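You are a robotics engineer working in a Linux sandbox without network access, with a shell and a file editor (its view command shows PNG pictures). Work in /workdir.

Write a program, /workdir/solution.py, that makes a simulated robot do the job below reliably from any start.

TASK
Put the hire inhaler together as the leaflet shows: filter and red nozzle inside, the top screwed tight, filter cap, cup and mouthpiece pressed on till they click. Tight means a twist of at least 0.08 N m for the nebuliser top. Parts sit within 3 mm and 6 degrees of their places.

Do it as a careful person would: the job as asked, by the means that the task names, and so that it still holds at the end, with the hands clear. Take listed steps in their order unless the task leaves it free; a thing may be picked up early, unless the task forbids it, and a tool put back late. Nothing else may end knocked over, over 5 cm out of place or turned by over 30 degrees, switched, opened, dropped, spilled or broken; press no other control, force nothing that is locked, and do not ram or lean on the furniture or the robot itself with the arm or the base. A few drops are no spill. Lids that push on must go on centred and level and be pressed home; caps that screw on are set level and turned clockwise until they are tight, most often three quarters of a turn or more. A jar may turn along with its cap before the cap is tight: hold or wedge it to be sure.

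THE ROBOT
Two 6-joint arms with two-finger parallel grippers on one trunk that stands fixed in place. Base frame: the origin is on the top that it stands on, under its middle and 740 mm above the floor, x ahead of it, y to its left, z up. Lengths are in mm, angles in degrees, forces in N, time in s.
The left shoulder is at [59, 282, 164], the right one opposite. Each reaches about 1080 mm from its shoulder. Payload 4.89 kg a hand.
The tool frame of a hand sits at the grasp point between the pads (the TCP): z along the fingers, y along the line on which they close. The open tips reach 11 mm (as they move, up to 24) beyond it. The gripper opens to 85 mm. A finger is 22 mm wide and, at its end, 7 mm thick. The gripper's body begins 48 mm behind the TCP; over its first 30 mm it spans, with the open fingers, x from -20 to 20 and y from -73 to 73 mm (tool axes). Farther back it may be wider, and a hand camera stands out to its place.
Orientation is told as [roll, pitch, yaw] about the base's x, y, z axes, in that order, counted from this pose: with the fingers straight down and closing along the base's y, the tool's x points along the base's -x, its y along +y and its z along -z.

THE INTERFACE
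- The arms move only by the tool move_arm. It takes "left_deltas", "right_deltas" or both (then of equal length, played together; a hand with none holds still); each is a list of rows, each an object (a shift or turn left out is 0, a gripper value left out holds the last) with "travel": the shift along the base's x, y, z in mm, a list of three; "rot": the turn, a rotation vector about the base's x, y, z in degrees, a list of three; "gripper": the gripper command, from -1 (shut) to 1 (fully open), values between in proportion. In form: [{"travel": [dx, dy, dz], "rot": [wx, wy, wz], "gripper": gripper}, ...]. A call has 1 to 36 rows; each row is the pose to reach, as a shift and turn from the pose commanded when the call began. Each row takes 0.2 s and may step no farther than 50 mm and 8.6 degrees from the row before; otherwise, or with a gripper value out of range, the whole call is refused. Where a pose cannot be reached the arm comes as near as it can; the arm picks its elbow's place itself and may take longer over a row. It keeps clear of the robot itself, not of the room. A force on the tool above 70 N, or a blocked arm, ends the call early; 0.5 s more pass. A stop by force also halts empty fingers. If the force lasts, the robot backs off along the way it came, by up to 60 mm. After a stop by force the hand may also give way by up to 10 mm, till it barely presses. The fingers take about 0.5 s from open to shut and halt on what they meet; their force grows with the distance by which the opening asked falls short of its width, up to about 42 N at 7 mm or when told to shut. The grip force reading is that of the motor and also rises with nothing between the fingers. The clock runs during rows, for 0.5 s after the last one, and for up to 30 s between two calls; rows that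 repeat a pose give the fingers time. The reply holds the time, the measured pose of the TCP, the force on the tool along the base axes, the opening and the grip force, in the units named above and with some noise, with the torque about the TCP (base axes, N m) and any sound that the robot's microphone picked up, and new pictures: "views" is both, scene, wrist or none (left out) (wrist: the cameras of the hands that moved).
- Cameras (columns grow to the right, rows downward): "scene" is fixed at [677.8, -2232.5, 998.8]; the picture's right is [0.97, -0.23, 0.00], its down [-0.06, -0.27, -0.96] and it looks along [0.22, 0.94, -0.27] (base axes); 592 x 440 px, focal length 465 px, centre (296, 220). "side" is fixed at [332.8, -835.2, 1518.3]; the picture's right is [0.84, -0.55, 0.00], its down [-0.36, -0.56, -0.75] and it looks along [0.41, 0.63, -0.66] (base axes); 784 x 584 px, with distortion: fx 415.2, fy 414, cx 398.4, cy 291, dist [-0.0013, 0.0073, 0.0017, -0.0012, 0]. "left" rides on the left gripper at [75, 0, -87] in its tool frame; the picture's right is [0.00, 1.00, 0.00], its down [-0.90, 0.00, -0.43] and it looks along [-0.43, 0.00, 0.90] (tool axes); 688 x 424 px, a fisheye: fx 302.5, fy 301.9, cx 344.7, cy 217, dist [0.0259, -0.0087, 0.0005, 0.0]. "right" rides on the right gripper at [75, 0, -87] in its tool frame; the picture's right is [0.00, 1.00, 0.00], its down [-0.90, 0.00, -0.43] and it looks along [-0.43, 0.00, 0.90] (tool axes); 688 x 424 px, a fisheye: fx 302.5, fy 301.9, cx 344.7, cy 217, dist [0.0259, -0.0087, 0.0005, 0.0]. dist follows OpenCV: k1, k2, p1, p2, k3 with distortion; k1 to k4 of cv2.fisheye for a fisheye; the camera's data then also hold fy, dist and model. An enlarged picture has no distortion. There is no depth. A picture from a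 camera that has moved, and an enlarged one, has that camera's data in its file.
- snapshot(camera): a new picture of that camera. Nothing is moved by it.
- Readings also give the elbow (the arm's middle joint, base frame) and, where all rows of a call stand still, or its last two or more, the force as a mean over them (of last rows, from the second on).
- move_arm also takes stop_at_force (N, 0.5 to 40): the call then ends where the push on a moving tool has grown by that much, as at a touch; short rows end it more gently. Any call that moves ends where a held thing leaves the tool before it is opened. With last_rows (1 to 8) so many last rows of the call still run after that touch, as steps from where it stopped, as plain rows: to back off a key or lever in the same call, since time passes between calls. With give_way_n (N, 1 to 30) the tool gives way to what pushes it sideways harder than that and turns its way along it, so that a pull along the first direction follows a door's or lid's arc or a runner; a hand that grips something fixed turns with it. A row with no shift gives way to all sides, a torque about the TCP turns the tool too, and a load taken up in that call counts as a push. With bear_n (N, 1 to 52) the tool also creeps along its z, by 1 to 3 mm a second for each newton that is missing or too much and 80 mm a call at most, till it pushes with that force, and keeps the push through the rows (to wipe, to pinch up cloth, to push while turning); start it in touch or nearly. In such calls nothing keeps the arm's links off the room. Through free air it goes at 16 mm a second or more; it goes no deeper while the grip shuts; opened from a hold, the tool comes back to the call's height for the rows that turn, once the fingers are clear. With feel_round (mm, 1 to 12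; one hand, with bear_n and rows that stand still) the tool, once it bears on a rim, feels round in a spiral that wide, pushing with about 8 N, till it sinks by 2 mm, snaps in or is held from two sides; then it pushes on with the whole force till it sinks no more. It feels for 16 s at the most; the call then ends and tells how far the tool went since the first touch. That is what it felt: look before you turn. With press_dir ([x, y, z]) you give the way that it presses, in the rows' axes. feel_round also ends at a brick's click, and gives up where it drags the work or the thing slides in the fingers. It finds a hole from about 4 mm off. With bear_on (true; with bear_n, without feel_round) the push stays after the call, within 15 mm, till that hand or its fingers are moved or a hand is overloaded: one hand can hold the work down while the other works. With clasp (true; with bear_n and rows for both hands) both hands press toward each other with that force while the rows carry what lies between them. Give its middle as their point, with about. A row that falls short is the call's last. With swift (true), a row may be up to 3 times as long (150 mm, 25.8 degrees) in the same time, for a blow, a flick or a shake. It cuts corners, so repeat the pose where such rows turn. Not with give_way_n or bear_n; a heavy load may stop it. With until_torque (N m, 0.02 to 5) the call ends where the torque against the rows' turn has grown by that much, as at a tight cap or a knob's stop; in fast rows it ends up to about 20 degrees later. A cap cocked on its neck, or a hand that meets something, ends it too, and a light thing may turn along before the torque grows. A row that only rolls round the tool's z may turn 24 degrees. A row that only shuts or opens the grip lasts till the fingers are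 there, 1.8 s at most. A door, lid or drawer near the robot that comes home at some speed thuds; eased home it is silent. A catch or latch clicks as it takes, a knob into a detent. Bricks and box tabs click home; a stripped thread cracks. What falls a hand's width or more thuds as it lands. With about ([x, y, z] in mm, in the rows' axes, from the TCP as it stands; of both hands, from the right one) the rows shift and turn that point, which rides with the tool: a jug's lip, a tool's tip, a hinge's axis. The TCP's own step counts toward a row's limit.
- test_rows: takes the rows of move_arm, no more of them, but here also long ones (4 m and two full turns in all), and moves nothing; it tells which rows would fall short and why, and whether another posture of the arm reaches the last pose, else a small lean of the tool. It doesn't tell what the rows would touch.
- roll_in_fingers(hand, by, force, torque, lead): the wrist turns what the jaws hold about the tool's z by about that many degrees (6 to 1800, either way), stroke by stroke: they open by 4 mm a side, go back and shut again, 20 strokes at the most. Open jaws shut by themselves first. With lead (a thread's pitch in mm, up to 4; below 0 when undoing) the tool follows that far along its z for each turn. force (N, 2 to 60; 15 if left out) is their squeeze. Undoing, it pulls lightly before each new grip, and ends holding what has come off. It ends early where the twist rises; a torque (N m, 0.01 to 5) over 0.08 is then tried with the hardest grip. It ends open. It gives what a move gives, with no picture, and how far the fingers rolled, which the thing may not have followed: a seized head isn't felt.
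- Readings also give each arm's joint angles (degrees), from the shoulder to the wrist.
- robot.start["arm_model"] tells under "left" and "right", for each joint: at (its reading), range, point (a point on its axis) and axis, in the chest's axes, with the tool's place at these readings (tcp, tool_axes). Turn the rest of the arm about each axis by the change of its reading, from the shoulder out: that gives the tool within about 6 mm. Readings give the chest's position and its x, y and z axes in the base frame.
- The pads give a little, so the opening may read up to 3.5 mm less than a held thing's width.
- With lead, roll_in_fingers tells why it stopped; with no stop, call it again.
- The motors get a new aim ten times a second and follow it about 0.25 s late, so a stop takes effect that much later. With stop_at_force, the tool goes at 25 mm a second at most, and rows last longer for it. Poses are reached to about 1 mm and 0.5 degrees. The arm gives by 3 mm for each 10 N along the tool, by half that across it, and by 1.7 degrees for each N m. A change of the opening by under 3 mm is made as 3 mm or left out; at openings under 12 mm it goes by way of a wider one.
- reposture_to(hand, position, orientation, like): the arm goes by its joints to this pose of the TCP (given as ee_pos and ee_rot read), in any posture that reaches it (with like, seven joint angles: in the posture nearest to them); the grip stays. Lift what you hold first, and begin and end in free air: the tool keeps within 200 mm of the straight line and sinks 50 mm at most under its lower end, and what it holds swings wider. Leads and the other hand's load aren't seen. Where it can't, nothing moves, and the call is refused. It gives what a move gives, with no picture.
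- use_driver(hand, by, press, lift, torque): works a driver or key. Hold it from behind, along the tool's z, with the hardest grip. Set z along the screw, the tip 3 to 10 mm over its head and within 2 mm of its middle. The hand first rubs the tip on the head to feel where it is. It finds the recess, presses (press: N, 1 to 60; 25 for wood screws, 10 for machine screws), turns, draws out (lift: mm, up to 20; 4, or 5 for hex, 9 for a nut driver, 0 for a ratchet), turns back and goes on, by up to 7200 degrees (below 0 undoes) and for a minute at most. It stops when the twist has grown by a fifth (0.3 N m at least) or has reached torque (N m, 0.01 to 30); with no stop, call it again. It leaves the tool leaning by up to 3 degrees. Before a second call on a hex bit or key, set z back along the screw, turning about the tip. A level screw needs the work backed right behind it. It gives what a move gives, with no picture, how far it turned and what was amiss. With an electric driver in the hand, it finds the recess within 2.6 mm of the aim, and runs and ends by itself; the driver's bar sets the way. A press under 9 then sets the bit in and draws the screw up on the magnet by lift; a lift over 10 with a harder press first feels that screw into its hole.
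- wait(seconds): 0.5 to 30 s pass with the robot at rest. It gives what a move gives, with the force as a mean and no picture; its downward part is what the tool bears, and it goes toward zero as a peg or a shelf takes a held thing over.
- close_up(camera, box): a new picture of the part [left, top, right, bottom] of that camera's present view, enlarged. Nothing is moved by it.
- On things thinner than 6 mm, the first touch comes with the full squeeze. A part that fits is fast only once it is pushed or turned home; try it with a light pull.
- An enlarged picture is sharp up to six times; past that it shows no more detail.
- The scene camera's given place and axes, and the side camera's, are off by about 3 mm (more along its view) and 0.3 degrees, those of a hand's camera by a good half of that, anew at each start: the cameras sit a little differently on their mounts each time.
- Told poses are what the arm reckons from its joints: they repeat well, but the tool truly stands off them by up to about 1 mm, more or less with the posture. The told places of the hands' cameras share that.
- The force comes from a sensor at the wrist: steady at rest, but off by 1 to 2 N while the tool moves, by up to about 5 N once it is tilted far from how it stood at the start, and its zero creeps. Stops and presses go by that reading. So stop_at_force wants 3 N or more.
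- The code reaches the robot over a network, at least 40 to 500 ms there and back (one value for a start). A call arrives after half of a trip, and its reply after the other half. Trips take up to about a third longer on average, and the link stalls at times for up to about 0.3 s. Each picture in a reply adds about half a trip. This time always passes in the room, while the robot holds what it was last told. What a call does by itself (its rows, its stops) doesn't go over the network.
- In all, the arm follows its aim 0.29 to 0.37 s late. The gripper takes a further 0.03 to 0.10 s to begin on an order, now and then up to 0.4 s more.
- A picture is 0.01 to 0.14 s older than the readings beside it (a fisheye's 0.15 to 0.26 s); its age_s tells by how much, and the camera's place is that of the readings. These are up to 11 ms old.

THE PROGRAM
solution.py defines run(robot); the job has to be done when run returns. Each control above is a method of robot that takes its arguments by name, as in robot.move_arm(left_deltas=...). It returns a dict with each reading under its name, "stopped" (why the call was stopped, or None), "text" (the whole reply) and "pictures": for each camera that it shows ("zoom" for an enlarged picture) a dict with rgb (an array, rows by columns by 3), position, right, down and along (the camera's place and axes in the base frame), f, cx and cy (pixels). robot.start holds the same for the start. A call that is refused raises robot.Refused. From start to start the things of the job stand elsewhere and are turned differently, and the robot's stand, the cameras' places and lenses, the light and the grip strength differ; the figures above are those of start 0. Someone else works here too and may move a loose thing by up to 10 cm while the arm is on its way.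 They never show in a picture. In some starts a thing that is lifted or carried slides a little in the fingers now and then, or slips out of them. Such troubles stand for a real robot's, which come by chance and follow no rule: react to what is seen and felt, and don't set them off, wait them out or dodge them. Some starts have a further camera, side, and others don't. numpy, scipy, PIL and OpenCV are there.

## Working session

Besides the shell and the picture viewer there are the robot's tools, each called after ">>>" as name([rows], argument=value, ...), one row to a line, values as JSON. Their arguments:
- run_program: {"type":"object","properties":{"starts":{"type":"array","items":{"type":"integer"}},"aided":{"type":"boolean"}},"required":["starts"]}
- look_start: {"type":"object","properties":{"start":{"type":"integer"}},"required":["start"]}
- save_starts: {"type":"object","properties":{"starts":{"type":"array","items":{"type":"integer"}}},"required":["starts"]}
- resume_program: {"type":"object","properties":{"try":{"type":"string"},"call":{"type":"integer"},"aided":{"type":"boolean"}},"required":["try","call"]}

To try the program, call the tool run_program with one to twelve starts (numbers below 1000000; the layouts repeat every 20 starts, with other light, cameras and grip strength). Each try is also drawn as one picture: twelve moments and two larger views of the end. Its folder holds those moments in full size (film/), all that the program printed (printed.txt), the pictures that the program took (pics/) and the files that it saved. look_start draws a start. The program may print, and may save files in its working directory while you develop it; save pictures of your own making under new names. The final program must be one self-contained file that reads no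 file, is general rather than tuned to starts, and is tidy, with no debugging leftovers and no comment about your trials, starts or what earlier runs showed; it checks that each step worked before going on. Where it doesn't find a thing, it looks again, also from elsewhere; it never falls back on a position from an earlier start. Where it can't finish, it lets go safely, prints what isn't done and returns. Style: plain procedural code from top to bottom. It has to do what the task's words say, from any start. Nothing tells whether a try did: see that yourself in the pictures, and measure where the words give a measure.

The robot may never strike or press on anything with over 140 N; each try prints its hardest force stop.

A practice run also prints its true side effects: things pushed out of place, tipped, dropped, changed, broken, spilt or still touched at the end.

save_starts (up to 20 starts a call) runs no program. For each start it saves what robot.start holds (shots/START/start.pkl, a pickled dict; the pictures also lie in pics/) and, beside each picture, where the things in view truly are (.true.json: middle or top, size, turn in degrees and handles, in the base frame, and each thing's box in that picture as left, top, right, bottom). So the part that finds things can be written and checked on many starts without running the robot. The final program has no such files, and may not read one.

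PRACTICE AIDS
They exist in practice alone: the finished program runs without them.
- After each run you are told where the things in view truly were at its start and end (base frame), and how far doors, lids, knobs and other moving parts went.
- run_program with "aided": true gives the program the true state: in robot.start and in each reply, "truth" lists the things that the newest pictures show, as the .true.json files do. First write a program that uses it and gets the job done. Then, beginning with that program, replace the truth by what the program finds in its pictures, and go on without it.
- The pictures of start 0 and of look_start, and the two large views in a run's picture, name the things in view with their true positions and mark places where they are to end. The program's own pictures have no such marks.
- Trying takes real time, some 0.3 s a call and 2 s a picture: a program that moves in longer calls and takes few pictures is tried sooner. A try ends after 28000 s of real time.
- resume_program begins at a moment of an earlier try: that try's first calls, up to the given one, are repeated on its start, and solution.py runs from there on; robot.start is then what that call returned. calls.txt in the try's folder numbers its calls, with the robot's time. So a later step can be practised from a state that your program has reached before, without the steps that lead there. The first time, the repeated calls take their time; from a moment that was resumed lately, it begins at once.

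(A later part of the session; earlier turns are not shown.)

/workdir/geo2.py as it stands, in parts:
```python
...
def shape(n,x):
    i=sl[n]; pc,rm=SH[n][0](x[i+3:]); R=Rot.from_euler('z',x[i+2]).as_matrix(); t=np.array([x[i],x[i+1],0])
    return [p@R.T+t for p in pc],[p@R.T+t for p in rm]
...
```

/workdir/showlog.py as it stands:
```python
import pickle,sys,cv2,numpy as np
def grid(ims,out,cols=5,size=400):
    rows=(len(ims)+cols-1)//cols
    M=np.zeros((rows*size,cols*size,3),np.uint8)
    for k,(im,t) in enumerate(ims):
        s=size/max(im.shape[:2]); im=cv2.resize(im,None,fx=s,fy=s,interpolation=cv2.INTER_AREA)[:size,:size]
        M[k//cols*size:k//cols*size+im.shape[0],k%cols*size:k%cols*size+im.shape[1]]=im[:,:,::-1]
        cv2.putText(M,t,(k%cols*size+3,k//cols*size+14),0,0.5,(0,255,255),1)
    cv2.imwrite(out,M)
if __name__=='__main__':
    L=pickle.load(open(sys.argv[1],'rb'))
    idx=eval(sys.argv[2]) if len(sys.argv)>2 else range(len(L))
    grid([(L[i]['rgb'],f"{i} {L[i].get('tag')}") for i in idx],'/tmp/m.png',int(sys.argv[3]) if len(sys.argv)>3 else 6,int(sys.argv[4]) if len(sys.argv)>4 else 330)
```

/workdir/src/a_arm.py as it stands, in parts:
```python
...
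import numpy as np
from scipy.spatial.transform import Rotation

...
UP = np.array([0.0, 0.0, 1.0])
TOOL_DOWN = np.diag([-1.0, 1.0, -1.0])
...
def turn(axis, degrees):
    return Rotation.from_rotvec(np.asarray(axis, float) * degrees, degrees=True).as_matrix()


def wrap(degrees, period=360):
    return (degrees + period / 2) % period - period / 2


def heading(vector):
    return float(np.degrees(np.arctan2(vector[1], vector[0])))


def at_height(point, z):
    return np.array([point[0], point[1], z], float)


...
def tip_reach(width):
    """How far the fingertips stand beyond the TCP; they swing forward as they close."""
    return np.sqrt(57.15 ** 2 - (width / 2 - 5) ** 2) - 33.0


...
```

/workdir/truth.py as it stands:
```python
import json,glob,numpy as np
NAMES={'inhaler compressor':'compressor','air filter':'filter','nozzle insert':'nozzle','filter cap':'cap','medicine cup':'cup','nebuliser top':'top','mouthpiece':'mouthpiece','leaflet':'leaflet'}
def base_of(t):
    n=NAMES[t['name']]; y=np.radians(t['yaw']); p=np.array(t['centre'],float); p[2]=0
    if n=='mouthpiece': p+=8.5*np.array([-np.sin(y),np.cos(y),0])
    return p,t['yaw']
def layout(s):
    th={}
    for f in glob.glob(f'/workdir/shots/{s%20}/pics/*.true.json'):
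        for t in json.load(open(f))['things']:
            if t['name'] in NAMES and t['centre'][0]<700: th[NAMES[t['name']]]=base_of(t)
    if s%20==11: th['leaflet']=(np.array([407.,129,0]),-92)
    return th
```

View /tmp/a.png

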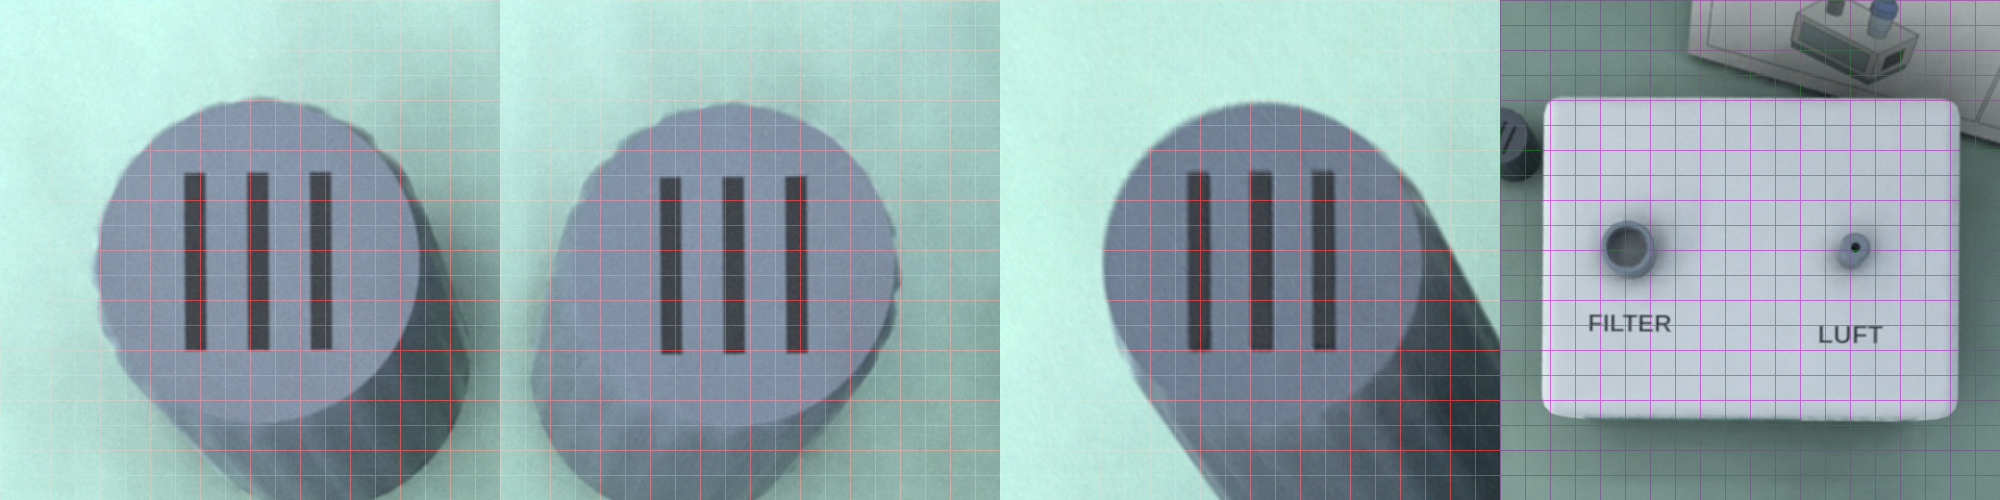

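```bash
cd /workdir; cat > src/b_things.py <<'E'


# ---------------------------------------------------------------- the things

AROUND = np.linspace(0, 2 * np.pi, 40, endpoint=False)


def ring(radius, z):
    return np.column_stack([radius * np.cos(AROUND), radius * np.sin(AROUND), np.full(len(AROUND), z)])


def lathe(*profile):
    return [np.vstack([ring(*a), ring(*b)]) for a, b in zip(profile, profile[1:])]


def tube(*ends):
    """Oval tube along y; each end is (y, z, half width, half height, slant)."""
    return np.vstack([np.column_stack([w * np.cos(AROUND), y + h * slant * np.sin(AROUND), z + h * np.sin(AROUND)])
                      for y, z, w, h, slant in ends])


def lattice(xs, ys, zs):
    return np.array([(x, y, z) for x in xs for y in ys for z in zs], float)


def on_leaflet(points):
    """From (across, up the board, out of the board) to the leaflet's axes."""
    return points @ np.array([[1, 0, 0], [0, 0.465, 0.885], [0, -0.885, 0.465]]) + [0, -96, 0]


# Convex pieces of each thing, upright, with the origin under its axis.
PIECES = {
    "compressor": [lattice((-85, 85), (-65, 65), (0, 74))],
    "leaflet": [np.vstack([on_leaflet(lattice((-210, 210), (0, 300), (0, -5))), lattice((-145, 145), [96], [0])])],
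    "filter port": lathe((10.6, 0), (10.6, 8.5), (9, 10.3)),
    "air port": lathe((6, 0), (6, 10.2), (4, 12)),
    "filter": lathe((7, 0.5), (7, 19), (6.1, 20)),
    "cap": lathe((13.7, 0), (13.7, 21.6), (12.8, 24)),
    "cup": lathe((15.85, 0), (15.85, 12.1), (18.45, 17.15), (18.45, 45.8), (17.8, 50)),
    "nozzle": lathe((12.1, 0), (12.1, 0.9), (6.45, 6), (6.45, 43.2), (4, 45.8)),
    "top": lathe((21.85, 0), (21.85, 12.6), (12, 27), (10.94, 27.5), (10.94, 40.7), (10, 42)),
    "mouthpiece": lathe((14, 0), (14, 34.7), (12.4, 37)) + [
        tube((-10, 26.4, 10.6, 6.5, -0.2), (-43.1, 31.6, 12.9, 5.3, -0.2)),
        tube((10, 26.15, 9, 9, 0), (26.85, 26.15, 9, 9, 0))],
}
# Edges on a thing's upper face, as closed loops.
MARKS = {
    "filter port": [ring(8, 9.8)],
    "air port": [ring(1.9, 12)],
    "cap": [lattice((x - 0.9, x + 0.9), (-7, 7), [24])[[0, 1, 3, 2]] for x in (-5, 0, 5)],
    "cup": [ring(15.87, 50)],
    "top": [ring(8.38, 42)],
}
HULLS = {name: ConvexHull(np.vstack(pieces)) for name, pieces in PIECES.items()}

# Brightness, greenness and redness against the table's, as logarithms: (middle, spread).
WHITE = (0.45, -0.11, 0.06), (0.2, 0.05, 0.09)
COLOURS = {
    "table": ((0, 0, 0), (0.45, 0.045, 0.15)),
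    "compressor": WHITE, "filter": WHITE, "mouthpiece": WHITE,
    "leaflet": ((0.2, -0.105, 0.11), (0.2, 0.04, 0.08)),
    "cap": ((-0.55, -0.12, -0.05), (0.25, 0.05, 0.09)),
    "cup": ((-0.2, -0.085, -0.25), (0.5, 0.05, 0.1)),
    "nozzle": ((-0.6, -0.45, 0.95), (0.4, 0.2, 0.4)),
    "top": ((-0.65, -0.19, -0.95), (0.4, 0.1, 0.3)),
}

# In the leaflet's order. grip: fingertips above the part's foot; seat: its foot's final height.
PARTS = {
    "filter": dict(port="filter port", onto="filter port", width=14, height=20, grip=12, seat=75),
    "cap": dict(port="filter port", onto="filter port", width=27.4, height=24, grip=11, seat=74),
    "cup": dict(port="air port", onto="air port", width=37, height=50, grip=22, seat=74),
    "nozzle": dict(port="air port", onto="cup", width=13, height=46, grip=35, seat=92),
    "top": dict(port="air port", onto="cup", width=43.7, height=42, grip=3, seat=116),
    "mouthpiece": dict(port="air port", onto="top", width=28, height=37, grip=13, seat=142.5),
}
PORTS = {"filter port": np.array([-48.0, 0, 74]), "air port": np.array([40.0, 0, 74])}
E
cat > src/c_vision.py <<'E'


# ---------------------------------------------------------------- finding things in pictures

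def project(picture, points):
    """Pixel coordinates of points in the base frame."""
    x, y, z = (np.moveaxis((points - picture["position"]) @ camera_axes(picture), -1, 0))
    if picture.get("model") == "fisheye":
        sideways = np.hypot(x, y) + 1e-9
        angle = np.minimum(np.arctan2(sideways, z), 1.6)
        scale = angle * np.polyval([*picture["dist"][::-1], 1], angle ** 2) / sideways
    else:
        scale = 1 / np.maximum(z, 1)
    return np.stack([picture["cx"] + picture["f"] * scale * x,
                     picture["cy"] + picture.get("fy", picture["f"]) * scale * y], -1)


def camera_axes(picture):
    return np.column_stack([picture["right"], picture["down"], picture["along"]])


def in_place(points, pose):
    return points @ pose[1].T + pose[0]


def in_frame(image, pixels, margin=0):
    return np.all((pixels > margin) & (pixels < np.array(image.shape[1::-1]) - margin), axis=-1)


def values_at(image, pixels):
    columns = np.clip(pixels[..., 0].astype(int), 0, image.shape[1] - 1)
    return image[np.clip(pixels[..., 1].astype(int), 0, image.shape[0] - 1), columns]


def shadow_of(picture, bodies, margin):
    """Mask of the pixels that convex bodies cover."""
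    mask = np.zeros(picture["rgb"].shape[:2], np.uint8)
    for body in bodies:
        middles = (body[:, None] + body[None]).reshape(-1, 3) / 2 if len(body) < 20 else body
        cv2.fillConvexPoly(mask, cv2.convexHull(project(picture, middles).astype(np.int32)), 1)
    return cv2.dilate(mask, np.ones((2 * margin + 1, 2 * margin + 1))) > 0


def likeness(picture, name):
    """How well each pixel fits a thing's colour, 0 to 1. The green table is the reference."""
    if "tones" not in picture:
        red, green, blue = cv2.split(np.log(cv2.GaussianBlur(picture["rgb"].astype(np.float32), (0, 0), 0.8) + 8))
        tones = np.dstack([(red + green + blue) / 3, green - (red + blue) / 2, red - blue])
        greenness = cv2.blur(tones[..., 1], (7, 7))
        picture["tones"] = tones - np.median(tones[greenness > np.percentile(greenness, 97) - 0.03], axis=0)
    middle, spread = COLOURS[name]
    return np.exp(-0.5 * (((picture["tones"] - middle) / spread) ** 2).sum(axis=2))


def probes(name):
    """Points that lie within a thing's silhouette, and points that lie around it."""
    if name in ("compressor", "leaflet"):
        half = np.array([85, 65, 0] if name == "compressor" else [210, 150, 0])
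        border = lattice((-1, -0.7, 0, 0.7, 1), (-1, -0.7, 0, 0.7, 1), [0])
        border = border[np.abs(border).max(axis=1) == 1]
        inner, outer = (np.vstack([border * (half + d) for d in steps]) for steps in ((-4, -12, -50), (5, 15, 30)))
        if name == "leaflet":
            return on_leaflet(inner + [0, 150, 0]), on_leaflet(outer + [0, 150, 0])
        return inner + 72 * UP, outer + 60 * UP
    radius, height = PARTS[name]["width"] / 2, PARTS[name]["height"]
    inner = np.vstack([ring(0.35 * radius, height / 2)[::10], ring(0.75 * radius, height / 2)[::5]])
    outer = ring(radius + 0.4 * height + 6, height / 2)[::2]
    if name == "mouthpiece":
        return (np.vstack([inner, lattice((-5, 5), (-38, -28, -18, 20), [28])]),
                np.vstack([lattice((-26, 26), (-40, -20, 0, 20), [25]), lattice((-10, 10), (-54, 38), [28])]))
    return inner, outer


def search(pictures, name, known):
    """Coarse pose of a thing on the table, and a score from 0 to 1. Known things are masked out."""
    inner, outer = probes(name)
    small = name in PARTS
    views = [(picture, likeness(picture, name), likeness(picture, "table"),
              ~shadow_of(picture, [in_place(HULLS[n].points[HULLS[n].vertices], p) for n, p in known.items()], 2))
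             for picture in pictures]

    def scores(guesses):
        turns = Rotation.from_euler("z", guesses[:, 2], degrees=True).as_matrix()
        points = np.vstack([inner, outer]) @ turns.transpose(0, 2, 1) + guesses[:, None] * [1, 1, 0]
        total, weight = 0, 0.3
        for picture, alike, table, free in views:
            pixels = project(picture, points)
            seen = in_frame(free, pixels) & values_at(free, pixels)
            match = values_at(alike, pixels)
            apart = (1 - match) * (values_at(table, pixels) if small else 1)
            within, around = seen[:, :len(inner)], seen[:, len(inner):]
            share = within.mean(axis=1) * (around.mean(axis=1) > 0.3)
            total += share * ((match[:, :len(inner)] * within).sum(axis=1) / (within.sum(axis=1) + 0.5)
                              * (apart[:, len(inner):] * around).sum(axis=1) / (around.sum(axis=1) + 0.5))
            weight += share
        return total / weight

    pitch = {"leaflet": 45, "compressor": 25, "mouthpiece": 14}.get(name, 6)
    yaws = [0] if small and name != "mouthpiece" else range(0, 180 if name == "compressor" else 360, 20)
    guesses = lattice(np.arange(-120, 720, pitch), np.arange(-450, 450, pitch), yaws)
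    step = np.array([pitch, pitch, 20.0 * (len(yaws) > 1)])
    for keep in (40, 30, 20, 10, 5, 3):
        guesses = guesses[np.argsort(-scores(guesses))[:keep]]
        step *= 0.55
        guesses = np.unique((guesses[:, None] + step * lattice(*[(-1, 0, 1)] * 3)).reshape(-1, 3), axis=0)
    score = scores(guesses)
    best = guesses[score.argmax()]
    return (at_height(best, 0), turn(UP, best[2])), score.max()
E
sed -i 's/^from scipy.spatial.transform import Rotation/from scipy.spatial import ConvexHull\nfrom scipy.spatial.transform import Rotation/' src/a_arm.py
cat > t_search.py <<'E'
import pickle,glob,re,time,sys
exec(''.join(open(f'src/{n}').read() for n in ('a_arm.py','b_things.py','c_vision.py')))
from truth import layout
for f in sorted(glob.glob('runs/01[123]_*/log.pkl'))[int(sys.argv[1])::2]:
    s=int(re.search(r'start(\d+)',f)[1]); T=layout(s); P=pickle.load(open(f,'rb')); known={}; t=time.time(); o=f'{s:3d}'
    for n in ('compressor','leaflet','top','cup','nozzle','mouthpiece','cap','filter'):
        pose,sc=search(P,n,known); known[n]=pose; y=heading(pose[1][:,0])
        if n not in T: o+=f' | {pose[0][:2].round()} {y:.0f} {sc:.2f}'; continue
        e=np.linalg.norm(pose[0]-T[n][0]); o+=f' | {n[:3]} {e:3.0f}{"!" if e>12 else " "}'+(f'{wrap(y-T[n][1],180 if n=="compressor" else 360):4.0f}' if n in('compressor','leaflet','mouthpiece') else '')+f' {sc:.2f}'
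    print(o,f'{time.time()-t:.1f}s',flush=True)
E
export OMP_NUM_THREADS=1 OPENBLAS_NUM_THREADS=1; python3 t_search.py 0 > /tmp/o0 & python3 t_search.py 1 >/tmp/o1; wait; cat /tmp/o0 /tmp/o1
```

```text
  0 | com   5   -1 0.35 | lea   3    0 0.50 | top   3  0.49 | cup   9  0.40 | noz   2  0.44 | mou   2   -6 0.35 | cap   3  0.59 | fil   7  0.23 2.6s
  2 | com   2   -0 0.59 | lea  11   -1 0.43 | top   7  0.61 | cup  11  0.48 | noz   3  0.57 | mou   3    2 0.53 | cap   5  0.63 | fil   1  0.49 2.8s
  1 | com   3   -1 0.65 | lea   5    0 0.48 | top   3  0.62 | cup   7  0.34 | noz   4  0.63 | mou   4    3 0.56 | cap   3  0.58 | fil   5  0.43 2.7s
 12 | com   2   -2 0.54 | lea   8   -1 0.53 | top   8  0.56 | cup   6  0.50 | noz   3  0.61 | mou   2    5 0.52 | cap   1  0.63 | fil   3  0.36 2.4s
 14 | com   4   -0 0.66 | [ 209. -275.] 127 0.47 | top   1  0.57 | cup   3  0.47 | noz   4  0.50 | mou   2   -0 0.40 | cap   4  0.54 | fil   5  0.56 2.5s
  3 | com   1   -0 0.63 | lea   8   -1 0.51 | top   4  0.57 | cup   4  0.51 | noz   3  0.56 | mou   6   -3 0.37 | cap   3  0.67 | fil   4  0.38 2.5s
  6 | com   1   -0 0.66 | lea   2    0 0.52 | top   2  0.61 | cup   7  0.59 | noz   2  0.66 | mou  17!-174 0.41 | cap   2  0.66 | fil   2  0.46 2.6s
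  8 | com   2   -0 0.47 | lea   7   -1 0.54 | top   1  0.60 | cup   2  0.39 | noz   2  0.52 | mou  10   -4 0.37 | cap   2  0.58 | fil   7  0.23 2.6s
 16 | com   5   -0 0.67 | lea   8   -1 0.52 | top   4  0.49 | cup   5  0.52 | noz   4  0.50 | mou   3   -2 0.37 | cap   4  0.51 | fil   7  0.49 2.3s
 18 | com   4   -1 0.57 | lea  15!   3 0.49 | top   3  0.55 | cup   3  0.47 | noz   2  0.58 | mou   8    3 0.44 | cap   4  0.57 | fil   7  0.30 2.5s
 20 | com   3   -0 0.62 | lea  10   -0 0.52 | top   0  0.54 | cup   3  0.51 | noz   3  0.61 | mou   4    6 0.52 | cap   1  0.54 | fil   4  0.32 2.5s
 25 | com   3    1 0.66 | lea   8    0 0.56 | top   8  0.54 | cup   3  0.58 | noz   1  0.45 | mou  21!-172 0.25 | cap   2  0.58 | fil   8  0.46 2.6s
 34 | com   3   -1 0.68 | [ 210. -278.] 126 0.51 | top   7  0.50 | cup   2  0.51 | noz   2  0.40 | mou   5   -4 0.57 | cap   2  0.53 | fil   4  0.50 2.3s
 11 | com   4    1 0.62 | lea   2    0 0.53 | top   4  0.57 | cup   8  0.48 | noz   4  0.68 | mou   1   -2 0.59 | cap   5  0.58 | fil   5  0.43 2.6s
  5 | com   1    0 0.65 | lea   6    0 0.58 | top   2  0.60 | cup   6  0.50 | noz   6  0.62 | mou   6    0 0.51 | cap   2  0.55 | fil   5  0.31 2.8s
 10 | com   4    1 0.65 | lea  13!   3 0.42 | top   8  0.48 | cup   2  0.51 | noz   4  0.33 | mou 646!  84 0.41 | cap   2  0.48 | fil   6  0.47 2.6s
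 13 | com   3   -1 0.49 | lea   6    1 0.53 | top   7  0.60 | cup   7  0.43 | noz   4  0.57 | mou   5   -3 0.43 | cap   3  0.62 | fil   2  0.39 2.4s
 15 | com   4    1 0.68 | lea   7   -1 0.52 | top   3  0.51 | cup   3  0.51 | noz   2  0.51 | mou   3   -4 0.41 | cap   2  0.46 | fil   7  0.41 2.7s
  4 | com   4   -1 0.66 | lea   4   -2 0.54 | top   3  0.61 | cup   1  0.42 | noz   6  0.56 | mou   7   -0 0.60 | cap   3  0.59 | fil   8  0.36 2.6s
  7 | com   5    0 0.53 | lea   3   -1 0.46 | top  12  0.57 | cup   4  0.57 | noz   9  0.60 | mou   5    1 0.55 | cap   3  0.66 | fil   3  0.41 2.3s
  9 | com   2    0 0.55 | lea   4    1 0.39 | top   2  0.63 | cup   2  0.46 | noz   4  0.63 | mou  10    5 0.39 | cap   2  0.46 | fil  13! 0.30 2.3s
 17 | com   1   -1 0.62 | lea  10   -0 0.51 | top  10  0.53 | cup   8  0.55 | noz   7  0.57 | mou   5   -1 0.56 | cap   1  0.70 | fil   1  0.40 2.2s
 19 | com   3    0 0.60 | lea   3    0 0.54 | top   6  0.59 | cup   4  0.57 | noz   4  0.54 | mou  17!-176 0.55 | cap   0  0.57 | fil   2  0.58 2.3s
 22 | com   1    0 0.51 | lea   8   -1 0.51 | top   7  0.53 | cup   6  0.44 | noz   2  0.58 | mou   4   -3 0.47 | cap   1  0.65 | fil   5  0.46 2.3s
 31 | com   2    1 0.60 | lea   4    1 0.54 | top   6  0.58 | cup   8  0.47 | noz   2  0.49 | mou  22! 178 0.42 | cap   1  0.53 | fil   8  0.32 2.3s
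 51 | com   4    1 0.53 | lea   2   -0 0.51 | top   3  0.59 | cup   7  0.46 | noz   6  0.60 | mou  17!-175 0.43 | cap   3  0.51 | fil   2  0.30 2.6s
```

```bash
cd /workdir; python3 - <<'E'
s=open('src/b_things.py').read()
s=s.replace('''# Convex pieces of each thing, upright, with the origin under its axis.
PIECES = {
    "compressor": [lattice((-85, 85), (-65, 65), (0, 74))],
    "leaflet": [np.vstack([on_leaflet(lattice((-210, 210), (0, 300), (0, -5))), lattice((-145, 145), [96], [0])])],
''','''def border(half_x, half_y, count):
    """Points around a rectangle."""
    corners = lattice((-half_x, half_x), (-half_y, half_y), [0])[[0, 1, 3, 2, 0]]
    return np.vstack([np.linspace(a, b, count, endpoint=False) for a, b in zip(corners, corners[1:])])


# Convex pieces of each thing, upright, with the origin under its axis.
PIECES = {
''')
s=s.replace('''    """From (across, up the board, out of the board) to the leaflet's axes."""
    return points @ np.array([[1, 0, 0], [0, 0.465, 0.885], [0, -0.885, 0.465]]) + [0, -96, 0]''','''    """From the plane of the leaflet's slanted board to the leaflet's own axes."""
    return points @ turn([1, 0, 0], 62.3).T + [0, -26.3, 132.8]''')
s=s.replace('''MARKS = {
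''','''MARKS = {
    "leaflet": [on_leaflet(border(210, 150, 12))],
''')
s=s.replace('''[lattice((x - 0.9, x + 0.9), (-7, 7), [24])[[0, 1, 3, 2]] for x in (-5, 0, 5)]''','''[border(0.9, 7, 1) + [x, 0, 24] for x in (-5, 0, 5)]''')
s=s.replace('''for name, pieces in PIECES.items()}
''','''for name, pieces in PIECES.items()}
HULLS["compressor"] = ConvexHull(lattice((-85, 85), (-65, 65), (0, 74)))
HULLS["leaflet"] = ConvexHull(np.vstack([on_leaflet(border(210, 150, 1)), lattice((-145, 145), [96], [0])]))
''')
open('src/b_things.py','w').write(s)
s=open('src/c_vision.py').read()
a=s.index('        half = np.array([85'); b=s.index('        return inner + 72')
s=s[:a]+'''        x, y = (85, 65) if name == "compressor" else (210, 150)
        inner, outer = (np.vstack([border(x + d, y + d, 4) for d in steps]) for steps in ((-4, -12, -50), (5, 15, 30)))
        if name == "leaflet":
            return on_leaflet(inner), on_leaflet(outer)
'''+s[b:]
open('src/c_vision.py','w').write(s)
E
cat > src/d_fit.py <<'E'


# ---------------------------------------------------------------- measuring things by their outlines

def outline(picture, name, pose, hidden):
    """The visible outline: points in the thing's own axes, their pixels and their normals."""
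    pieces = [p[cv2.convexHull(project(picture, in_place(p, pose)).astype(np.float32), returnPoints=False)[:, 0]]
              for p in PIECES.get(name, [])]
    eye = (picture["position"] - pose[0]) @ pose[1]
    loops = pieces + [mark for mark in MARKS.get(name, []) if eye[2] > mark[0, 2] + 20]
    corners = [project(picture, in_place(loop, pose)) for loop in loops]
    sides = [np.roll(c, -1, axis=0) - c for c in corners]
    lengths = [np.linalg.norm(s, axis=1) + 1e-9 for s in sides]
    outward = [s[:, ::-1] * [1, -1] / n[:, None] for s, n in zip(sides, lengths)]
    spacing = max(2.0, lengths[0].sum() / 130)
    points, normals = [], []
    for k, loop in enumerate(loops):
        reached = np.concatenate([[0], np.cumsum(lengths[k])])
        i, t = np.divmod(np.interp(np.arange(0, reached[-1] - 0.1, spacing), reached, np.arange(len(reached))), 1)
        i, t = i.astype(int), t[:, None]
        pixels = corners[k][i] + t * sides[k][i]
        keep = np.ones(len(i), bool)
        for j in range(len(pieces) if k < len(pieces) else 0):
            beyond = (pixels @ outward[j].T - (corners[j] * outward[j]).sum(axis=1)).max(axis=1)
            keep &= beyond > (0.01 if j > k else -0.01)
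        points.append(((1 - t) * loop[i] + t * np.roll(loop, -1, axis=0)[i])[keep])
        normals.append(outward[k][i][keep])
    points, normals = np.vstack(points), np.vstack(normals)
    pixels = project(picture, in_place(points, pose))
    seen = in_frame(hidden, pixels, 3) & ~values_at(hidden, pixels)
    return points[seen], pixels[seen], normals[seen], seen.mean()


def smoothed(picture, blur):
    key = ("smoothed", blur)
    if key not in picture:
        picture[key] = cv2.GaussianBlur(np.sqrt(picture["rgb"].astype(np.float32)), (0, 0), blur)
    return picture[key]


def sampled(image, pixels):
    return cv2.remap(image, (pixels - 0.5).astype(np.float32), None, cv2.INTER_LINEAR, borderMode=cv2.BORDER_REPLICATE)


def edges_near(picture, pixels, normals, reach):
    """Offset along each normal to the likeliest edge, and that edge's strength."""
    steps = np.arange(-reach - 1, reach + 1.01, 0.5)
    colours = sampled(smoothed(picture, 1.2), pixels[:, None] + steps[:, None] * normals[:, None])
    slopes, steps = np.linalg.norm(colours[:, 2:] - colours[:, :-2], axis=2), steps[1:-1]
    best = np.argmax((slopes * np.exp(-0.5 * (steps / reach) ** 2))[:, 1:-1], axis=1) + 1
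    before, peak, after = (slopes[np.arange(len(best)), best + d] for d in (-1, 0, 1))
    return steps[best] + np.clip(0.25 * (before - after) / np.minimum(before - 2 * peak + after, -1e-6), -0.5, 0.5), peak


def moved(pose, change, frame=np.eye(3)):
    """A pose shifted (mm) and turned (degrees) along a frame's axes, about a point 20 mm up the thing."""
    axes = turn(frame @ change[3:6], 1) @ pose[1]
    return pose[0] + frame @ change[:3] + 20 * (pose[1] - axes)[:, 2], axes


def solve(scene, spread):
    """Fit outlines to edges. scene(x) lists (picture, name, pose, hidden); spread is each unknown's likely size.

    Returns x and the share of the outlines that lies on edges.
    """
    spread = np.asarray(spread, float)
    x = np.zeros(len(spread))
    for reach in (10, 8, 6, 4, 3, 3):
        matches, strengths = [], []
        for picture, name, pose, hidden in scene(x * spread):
            points, pixels, normals, share = outline(picture, name, pose, hidden)
            if share < 0.25:
                return x * spread, 0.0
            offsets, strength = edges_near(picture, pixels, normals, reach)
            matches.append((points, normals, pixels + offsets[:, None] * normals))
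            strengths.append(strength)
        clear = np.clip(np.concatenate(strengths) / 0.12 - 0.4, 0, 1)

        def errors(y):
            return np.concatenate([((project(picture, in_place(points, pose)) - edges) * normals).sum(axis=1)
                                   for (picture, _, pose, _), (points, normals, edges) in zip(scene(y * spread), matches)])

        error = errors(x)
        slopes = np.column_stack([errors(x + d) - error for d in 0.01 * np.eye(len(x))]) / 0.01
        for _ in range(3):
            weighted = slopes.T * clear / (1 + (3 * error / reach) ** 2) / 8
            step = np.linalg.solve(weighted @ slopes + np.eye(len(x)), weighted @ error + x)
            x, error = x - step, error - slopes @ step
    return x * spread, float(np.mean(clear * (np.abs(error) < 1.5)))


def slid_into_place(picture, name, pose, hidden, reach, frame):
    """The pose, slid along a frame's first two axes to where most of its outline meets edges, and that share."""
    _, pixels, normals, share = outline(picture, name, pose, hidden)
    if share < 0.25:
        return pose, 0.0
    middle = in_place(20 * UP, pose)
    per_mm = project(picture, middle + frame[:, :2].T) - project(picture, middle)
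    pitch = 3 / np.linalg.norm(per_mm[0])
    shifts = lattice(np.arange(-reach, reach, pitch), np.arange(-reach, reach, pitch), [0])
    spots = pixels[::2] + (shifts[:, :2] @ per_mm)[:, None]
    image = smoothed(picture, 2.5)
    slopes = np.linalg.norm(sampled(image, spots + 2 * normals[::2]) - sampled(image, spots - 2 * normals[::2]), axis=2)
    sideways = 2 * normals[::2, ::-1] * [1, -1]
    slopes -= np.linalg.norm(sampled(image, spots + sideways) - sampled(image, spots - sideways), axis=2)
    score = (slopes / (np.abs(slopes) + 0.4)).mean(axis=1)
    return (pose[0] + frame @ shifts[score.argmax()], pose[1]), score.max()


def measure(picture, name, guesses, hidden, reach, spread, frame=np.eye(3)):
    """The best fitting pose within reach of one of the guesses, and its support from 0 to 1."""
    slid = sorted((slid_into_place(picture, name, guess, hidden, reach, frame) for guess in guesses), key=lambda s: -s[1])
    fits = []
    for pose, _ in slid[:3]:
        change, support = solve(lambda x: [(picture, name, moved(pose, x, frame), hidden)], spread)
        fits.append((moved(pose, change, frame), support))
    return max(fits, key=lambda fit: fit[1])


def corrected(picture, mount):
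    """The picture with its camera's told place corrected by a shift and turn in the camera's axes."""
    axes = camera_axes(picture)
    right, down, along = (axes @ turn(mount[3:6], 1)).T
    return dict(picture, position=picture["position"] + axes @ mount[:3], right=right, down=down, along=along)


def finger_bodies(tool, width):
    tip = tip_reach(width)
    return [in_place(lattice((-11.5, 11.5), side * (width / 2 + np.array(ys)), tip - np.array(zs)), tool)
            for side in (-1, 1) for ys, zs in (((-0.3, 8), (0, 40)), ((6, 17), (10, 42)), ((2, 35), (40, 62)))]
E
sed -i 's/key = ("smoothed", blur)/key = f"smoothed {blur}"/' src/d_fit.py
cat > dev.py <<'E'
import pickle,glob,re,time,sys,os
os.chdir('/workdir')
exec(''.join(open(f).read() for f in sorted(glob.glob('src/*.py'))))
from truth import layout
from showlog import grid
np.set_printoptions(precision=2,suppress=True,linewidth=200)
def drawn(p,items,hidden=None):
    im=p['rgb'].copy()
    if hidden is None: hidden=np.zeros(im.shape[:2],bool)
    im[hidden]=im[hidden]*0.8+np.array([40,0,0])
    for n,pose in items:
        for u in outline(p,n,pose,hidden)[1]: cv2.circle(im,tuple(((u-.5)*8).astype(int)),12,(255,255,0),-1,cv2.LINE_AA,3)
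    return im
def tilt(a): return np.degrees(np.arccos(np.clip(a[2,2],-1,1)))
E
cat > t_fit.py <<'E'
from dev import *
L=pickle.load(open('runs/005_start0/log.pkl','rb')); T=layout(0)
C=(T['compressor'][0],turn(UP,63)); N={'fport':'filter port','lport':'air port','air filter':'filter','nozzle insert':'nozzle','filter cap':'cap','medicine cup':'cup','nebuliser top':'top','mouthpiece':'mouthpiece'}
rng=np.random.default_rng(0); views=[]
for p in L[:10]:
    n=N[p['tag']]; hid=shadow_of(p,finger_bodies(p['tcp'],p['width']),2); t=time.time()
    pose,s=measure(p,n,[(in_place(PORTS[n],C)+[*rng.uniform(-6,6,2),0],np.eye(3))],hid,12,(3,3,0,0,0,0)); print(n,pose[0],round(s,2),round(time.time()-t,2)); views.append((p,n,pose,hid))
mid={n:np.mean([v[2][0] for v in views if v[1]==n],0) for n in PORTS}
t=time.time()
x,s=solve(lambda x:[(corrected(p,x),n,(mid[n]+[*(x[6:8] if n=='air port' else x[8:]),0],np.eye(3)),hid) for p,n,_,hid in views],[2,2,3,.2,.2,.2,2,2,2,2]); print(x,s,time.time()-t)
ims=[]
for p in L[11:]:
    n=N[p['tag']]; p=corrected(p,x); hid=shadow_of(p,finger_bodies(p['tcp'],p['width']),2); t=time.time()
    yaws={'cap':range(0,180,15),'mouthpiece':range(0,360,15)}.get(n,[0]); g=T[n][0]+[*rng.uniform(-7,7,2),0]
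    pose,s=measure(p,n,[(g,turn(UP,y)) for y in yaws],hid,12,(3,3,0,0,0,10*(len(yaws)>1))); print(n,pose[0]-T[n][0],round(heading(pose[1][:,0]),1),T[n][1],round(s,2),round(time.time()-t,2),end=' | wrong: ')
    print([round(measure(p,m,[(g,np.eye(3))],hid,12,(3,3,0,0,0,0))[1],2) for m in PARTS if m!=n])
    ims.append((drawn(p,[(n,pose)],hid),n))
L=pickle.load(open('runs/006_start0/log.pkl','rb'))
for p in L:
    n,k=p['tag'].split()
    if k not in('lifted','over') or n=='cap': continue
    p=corrected(p,x); hid=shadow_of(p,finger_bodies(p['tcp'],p['width']),2); tool=p['tcp']
    g=(tool[0]+tool[1][:,2]*(tip_reach(p['width'])+PARTS[n]['grip']),tool[1]@TOOL_DOWN)
    pose,s=measure(p,n,[g],hid,5,(3,.3,2,.3,2,0),tool[1]); print(p['tag'],(pose[0]-g[0])@tool[1],Rotation.from_matrix(pose[1]@g[1].T).as_rotvec(degrees=True)@tool[1],round(s,2))
    ims.append((drawn(p,[(n,pose)],hid),n))
grid(ims[::2][:10]+ims[-8:],'/tmp/a.png',6,320)
E
python3 t_fit.py
```

```text
filter port [289.19  19.18  74.  ] 0.61 0.13
air port [329.4   97.55  74.  ] 0.67 0.08
filter port [289.02  18.26  74.  ] 0.6 0.11
air port [329.03  95.95  74.  ] 0.74 0.09
filter port [290.04  17.18  74.  ] 0.61 0.13
air port [330.51  95.    74.  ] 0.82 0.11
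filter port [291.63  17.85  74.  ] 0.64 0.12
air port [331.92  95.83  74.  ] 0.74 0.08
filter port [291.89  19.29  74.  ] 0.66 0.12
air port [332.23  97.37  74.  ] 0.68 0.08
[-0.12  1.19  2.7  -0.11 -0.01 -0.01  0.06  0.33  0.06  0.37] 0.757664144039154 0.10999011993408203
filter [-0.22  0.59  0.  ] 0.0 19.0 0.98 0.05 | wrong: [0.06, 0.04, 0.13, 0.03, 0.08]
filter [-0.29  0.42  0.  ] 0.0 19.0 1.0 0.06 | wrong: [0.11, 0.05, 0.16, 0.08, 0.06]
filter [-0.18 -0.09  0.  ] 0.0 19.0 1.0 0.06 | wrong: [0.1, 0.04, 0.18, 0.08, 0.07]
filter [0.08 0.8  0.  ] 0.0 19.0 0.9 0.04 | wrong: [0.11, 0.08, 0.13, 0.08, 0.07]
nozzle [0.02 0.55 0.  ] 0.0 41.0 0.9 0.06 | wrong: [0.38, 0.19, 0.06, 0.07, 0.1]
nozzle [0.27 0.6  0.  ] 0.0 41.0 0.84 0.07 | wrong: [0.31, 0.19, 0.09, 0.08, 0.04]
nozzle [0.92 0.92 0.  ] 0.0 41.0 0.75 0.05 | wrong: [0.31, 0.19, 0.12, 0.1, 0.11]
cap [-0.57  0.46 -0.  ] 38.4 38.0 0.91 0.8 | wrong: [0.29, 0.09, 0.28, 0.06, 0.21]
cap [-0.43  0.03  0.  ] 38.5 38.0 0.92 1.0 | wrong: [0.29, 0.08, 0.22, 0.11, 0.12]
cap [-0.71  0.72  0.  ] 38.2 38.0 0.98 0.38 | wrong: [0.43, 0.12, 0.2, 0.12, 0.16]
cup [-0.28 -0.03  0.  ] 0.0 15.0 1.0 0.1 | wrong: [0.27, 0.2, 0.22, 0.3, 0.12]
cup [ 0.06 -0.28  0.  ] 0.0 15.0 0.99 0.11 | wrong: [0.26, 0.24, 0.18, 0.26, 0.13]
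cup [0.13 0.31 0.  ] 0.0 15.0 0.97 0.06 | wrong: [0.25, 0.23, 0.26, 0.19, 0.12]
top [0.08 0.51 0.  ] 0.0 64.0 0.95 0.06 | wrong: [0.27, 0.27, 0.18, 0.38, 0.27]
top [-0.27  0.31  0.  ] 0.0 64.0 0.95 0.07 | wrong: [0.3, 0.29, 0.19, 0.28, 0.14]
top [0.17 0.82 0.  ] 0.0 64.0 0.94 0.06 | wrong: [0.32, 0.22, 0.18, 0.23, 0.18]
mouthpiece [-0.53  0.8   0.  ] 75.9 76.0 0.88 1.12 | wrong: [0.14, 0.18, 0.13, 0.07, 0.08]
mouthpiece [-0.38  0.69  0.  ] 75.9 76.0 0.9 1.3 | wrong: [0.25, 0.16, 0.09, 0.08, 0.11]
mouthpiece [-0.94  0.68  0.  ] 75.9 76.0 0.92 1.23 | wrong: [0.25, 0.1, 0.12, 0.11, 0.15]
mouthpiece [-0.71  0.77  0.  ] 75.9 76.0 0.93 0.62 | wrong: [0.14, 0.17, 0.2, 0.31, 0.17]
filter lifted [-0.4   0.21  0.44] [-0.  -0.6 -0. ] 0.9
filter over [-0.18  0.33  0.38] [-0.03 -0.34 -0.  ] 1.0
cup lifted [-0.03 -0.14 -1.35] [0.04 0.1  0.  ] 0.96
cup over [-0.08  0.16 -0.94] [ 0.08  0.05 -0.  ] 0.95
nozzle lifted [0.17 0.01 0.7 ] [ 0.11  0.25 -0.  ] 0.9
nozzle over [ 0.08 -0.1  -0.62] [ 0.07 -0.1  -0.  ] 0.95
top lifted [-0.02  0.01  2.3 ] [0.07 0.15 0.  ] 0.91
top over [0.3  0.   2.28] [ 0.04  0.17 -0.  ] 0.97
```

View /tmp/a.png

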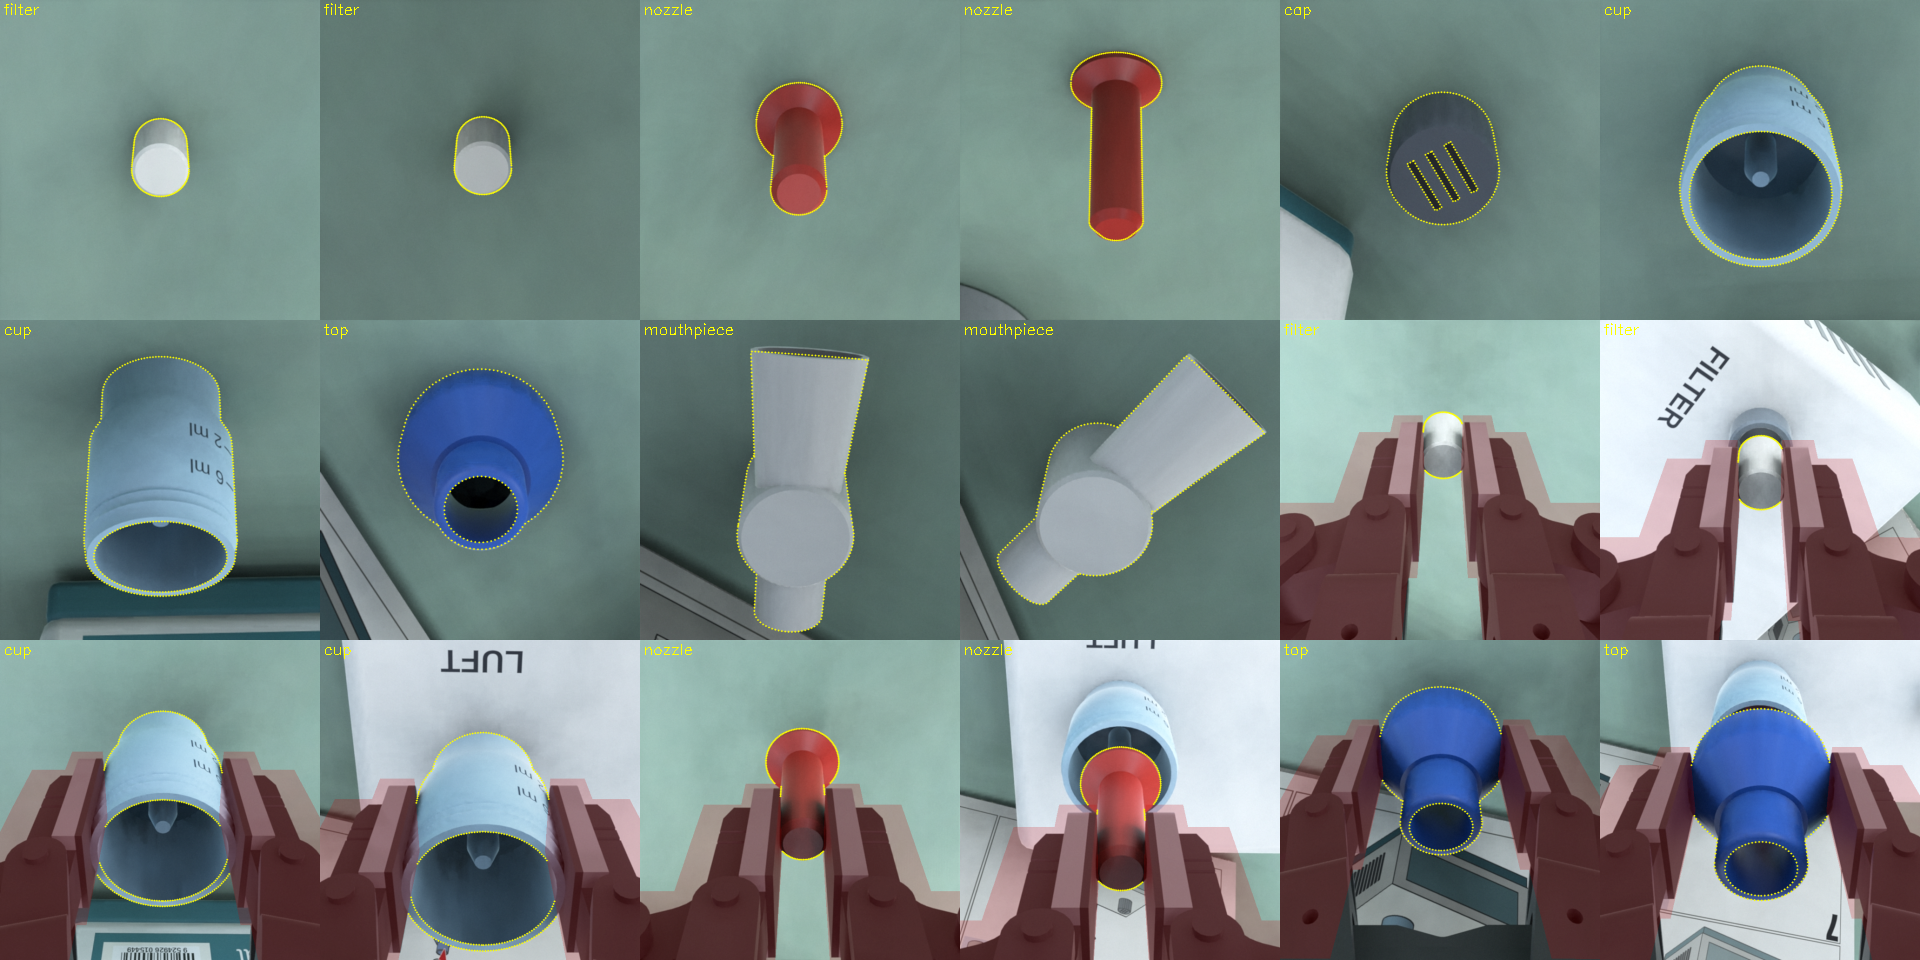

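```bash
cd /workdir; cat > t_port.py <<'E'
from dev import *
L=pickle.load(open('runs/005_start0/log.pkl','rb')); T=layout(0)
C=(T['compressor'][0],turn(UP,63)); N={'fport':'filter port','lport':'air port'}
ims=[]
for p in L[:6]:
    n=N[p['tag']]; hid=shadow_of(p,finger_bodies(p['tcp'],p['width']),2)
    p=corrected(p,np.array([-0.12,1.19,2.7,-0.11,-0.01,-0.01]))
    pose,s=measure(p,n,[(in_place(PORTS[n],C),np.eye(3))],hid,12,(3,3,0,0,0,0)); 
    c=project(p,pose[0]+5*UP).astype(int); r=140 if n[0]=='f' else 100
    pts=outline(p,n,pose,hid)[1]
    im=cv2.resize(p['rgb'][c[1]-r:c[1]+r,c[0]-r:c[0]+r],(600,600),interpolation=cv2.INTER_CUBIC)
    for u in pts[::2]: cv2.circle(im,tuple((((u-(c-r))*300/r-.5)*8).astype(int)),10,(255,255,0),-1,cv2.LINE_AA,3)
    ims.append((im,f'{n} {s:.2f}'))
grid(ims,'/tmp/a.png',3,600)
E
python3 t_port.py
```

```text
(no output)
```

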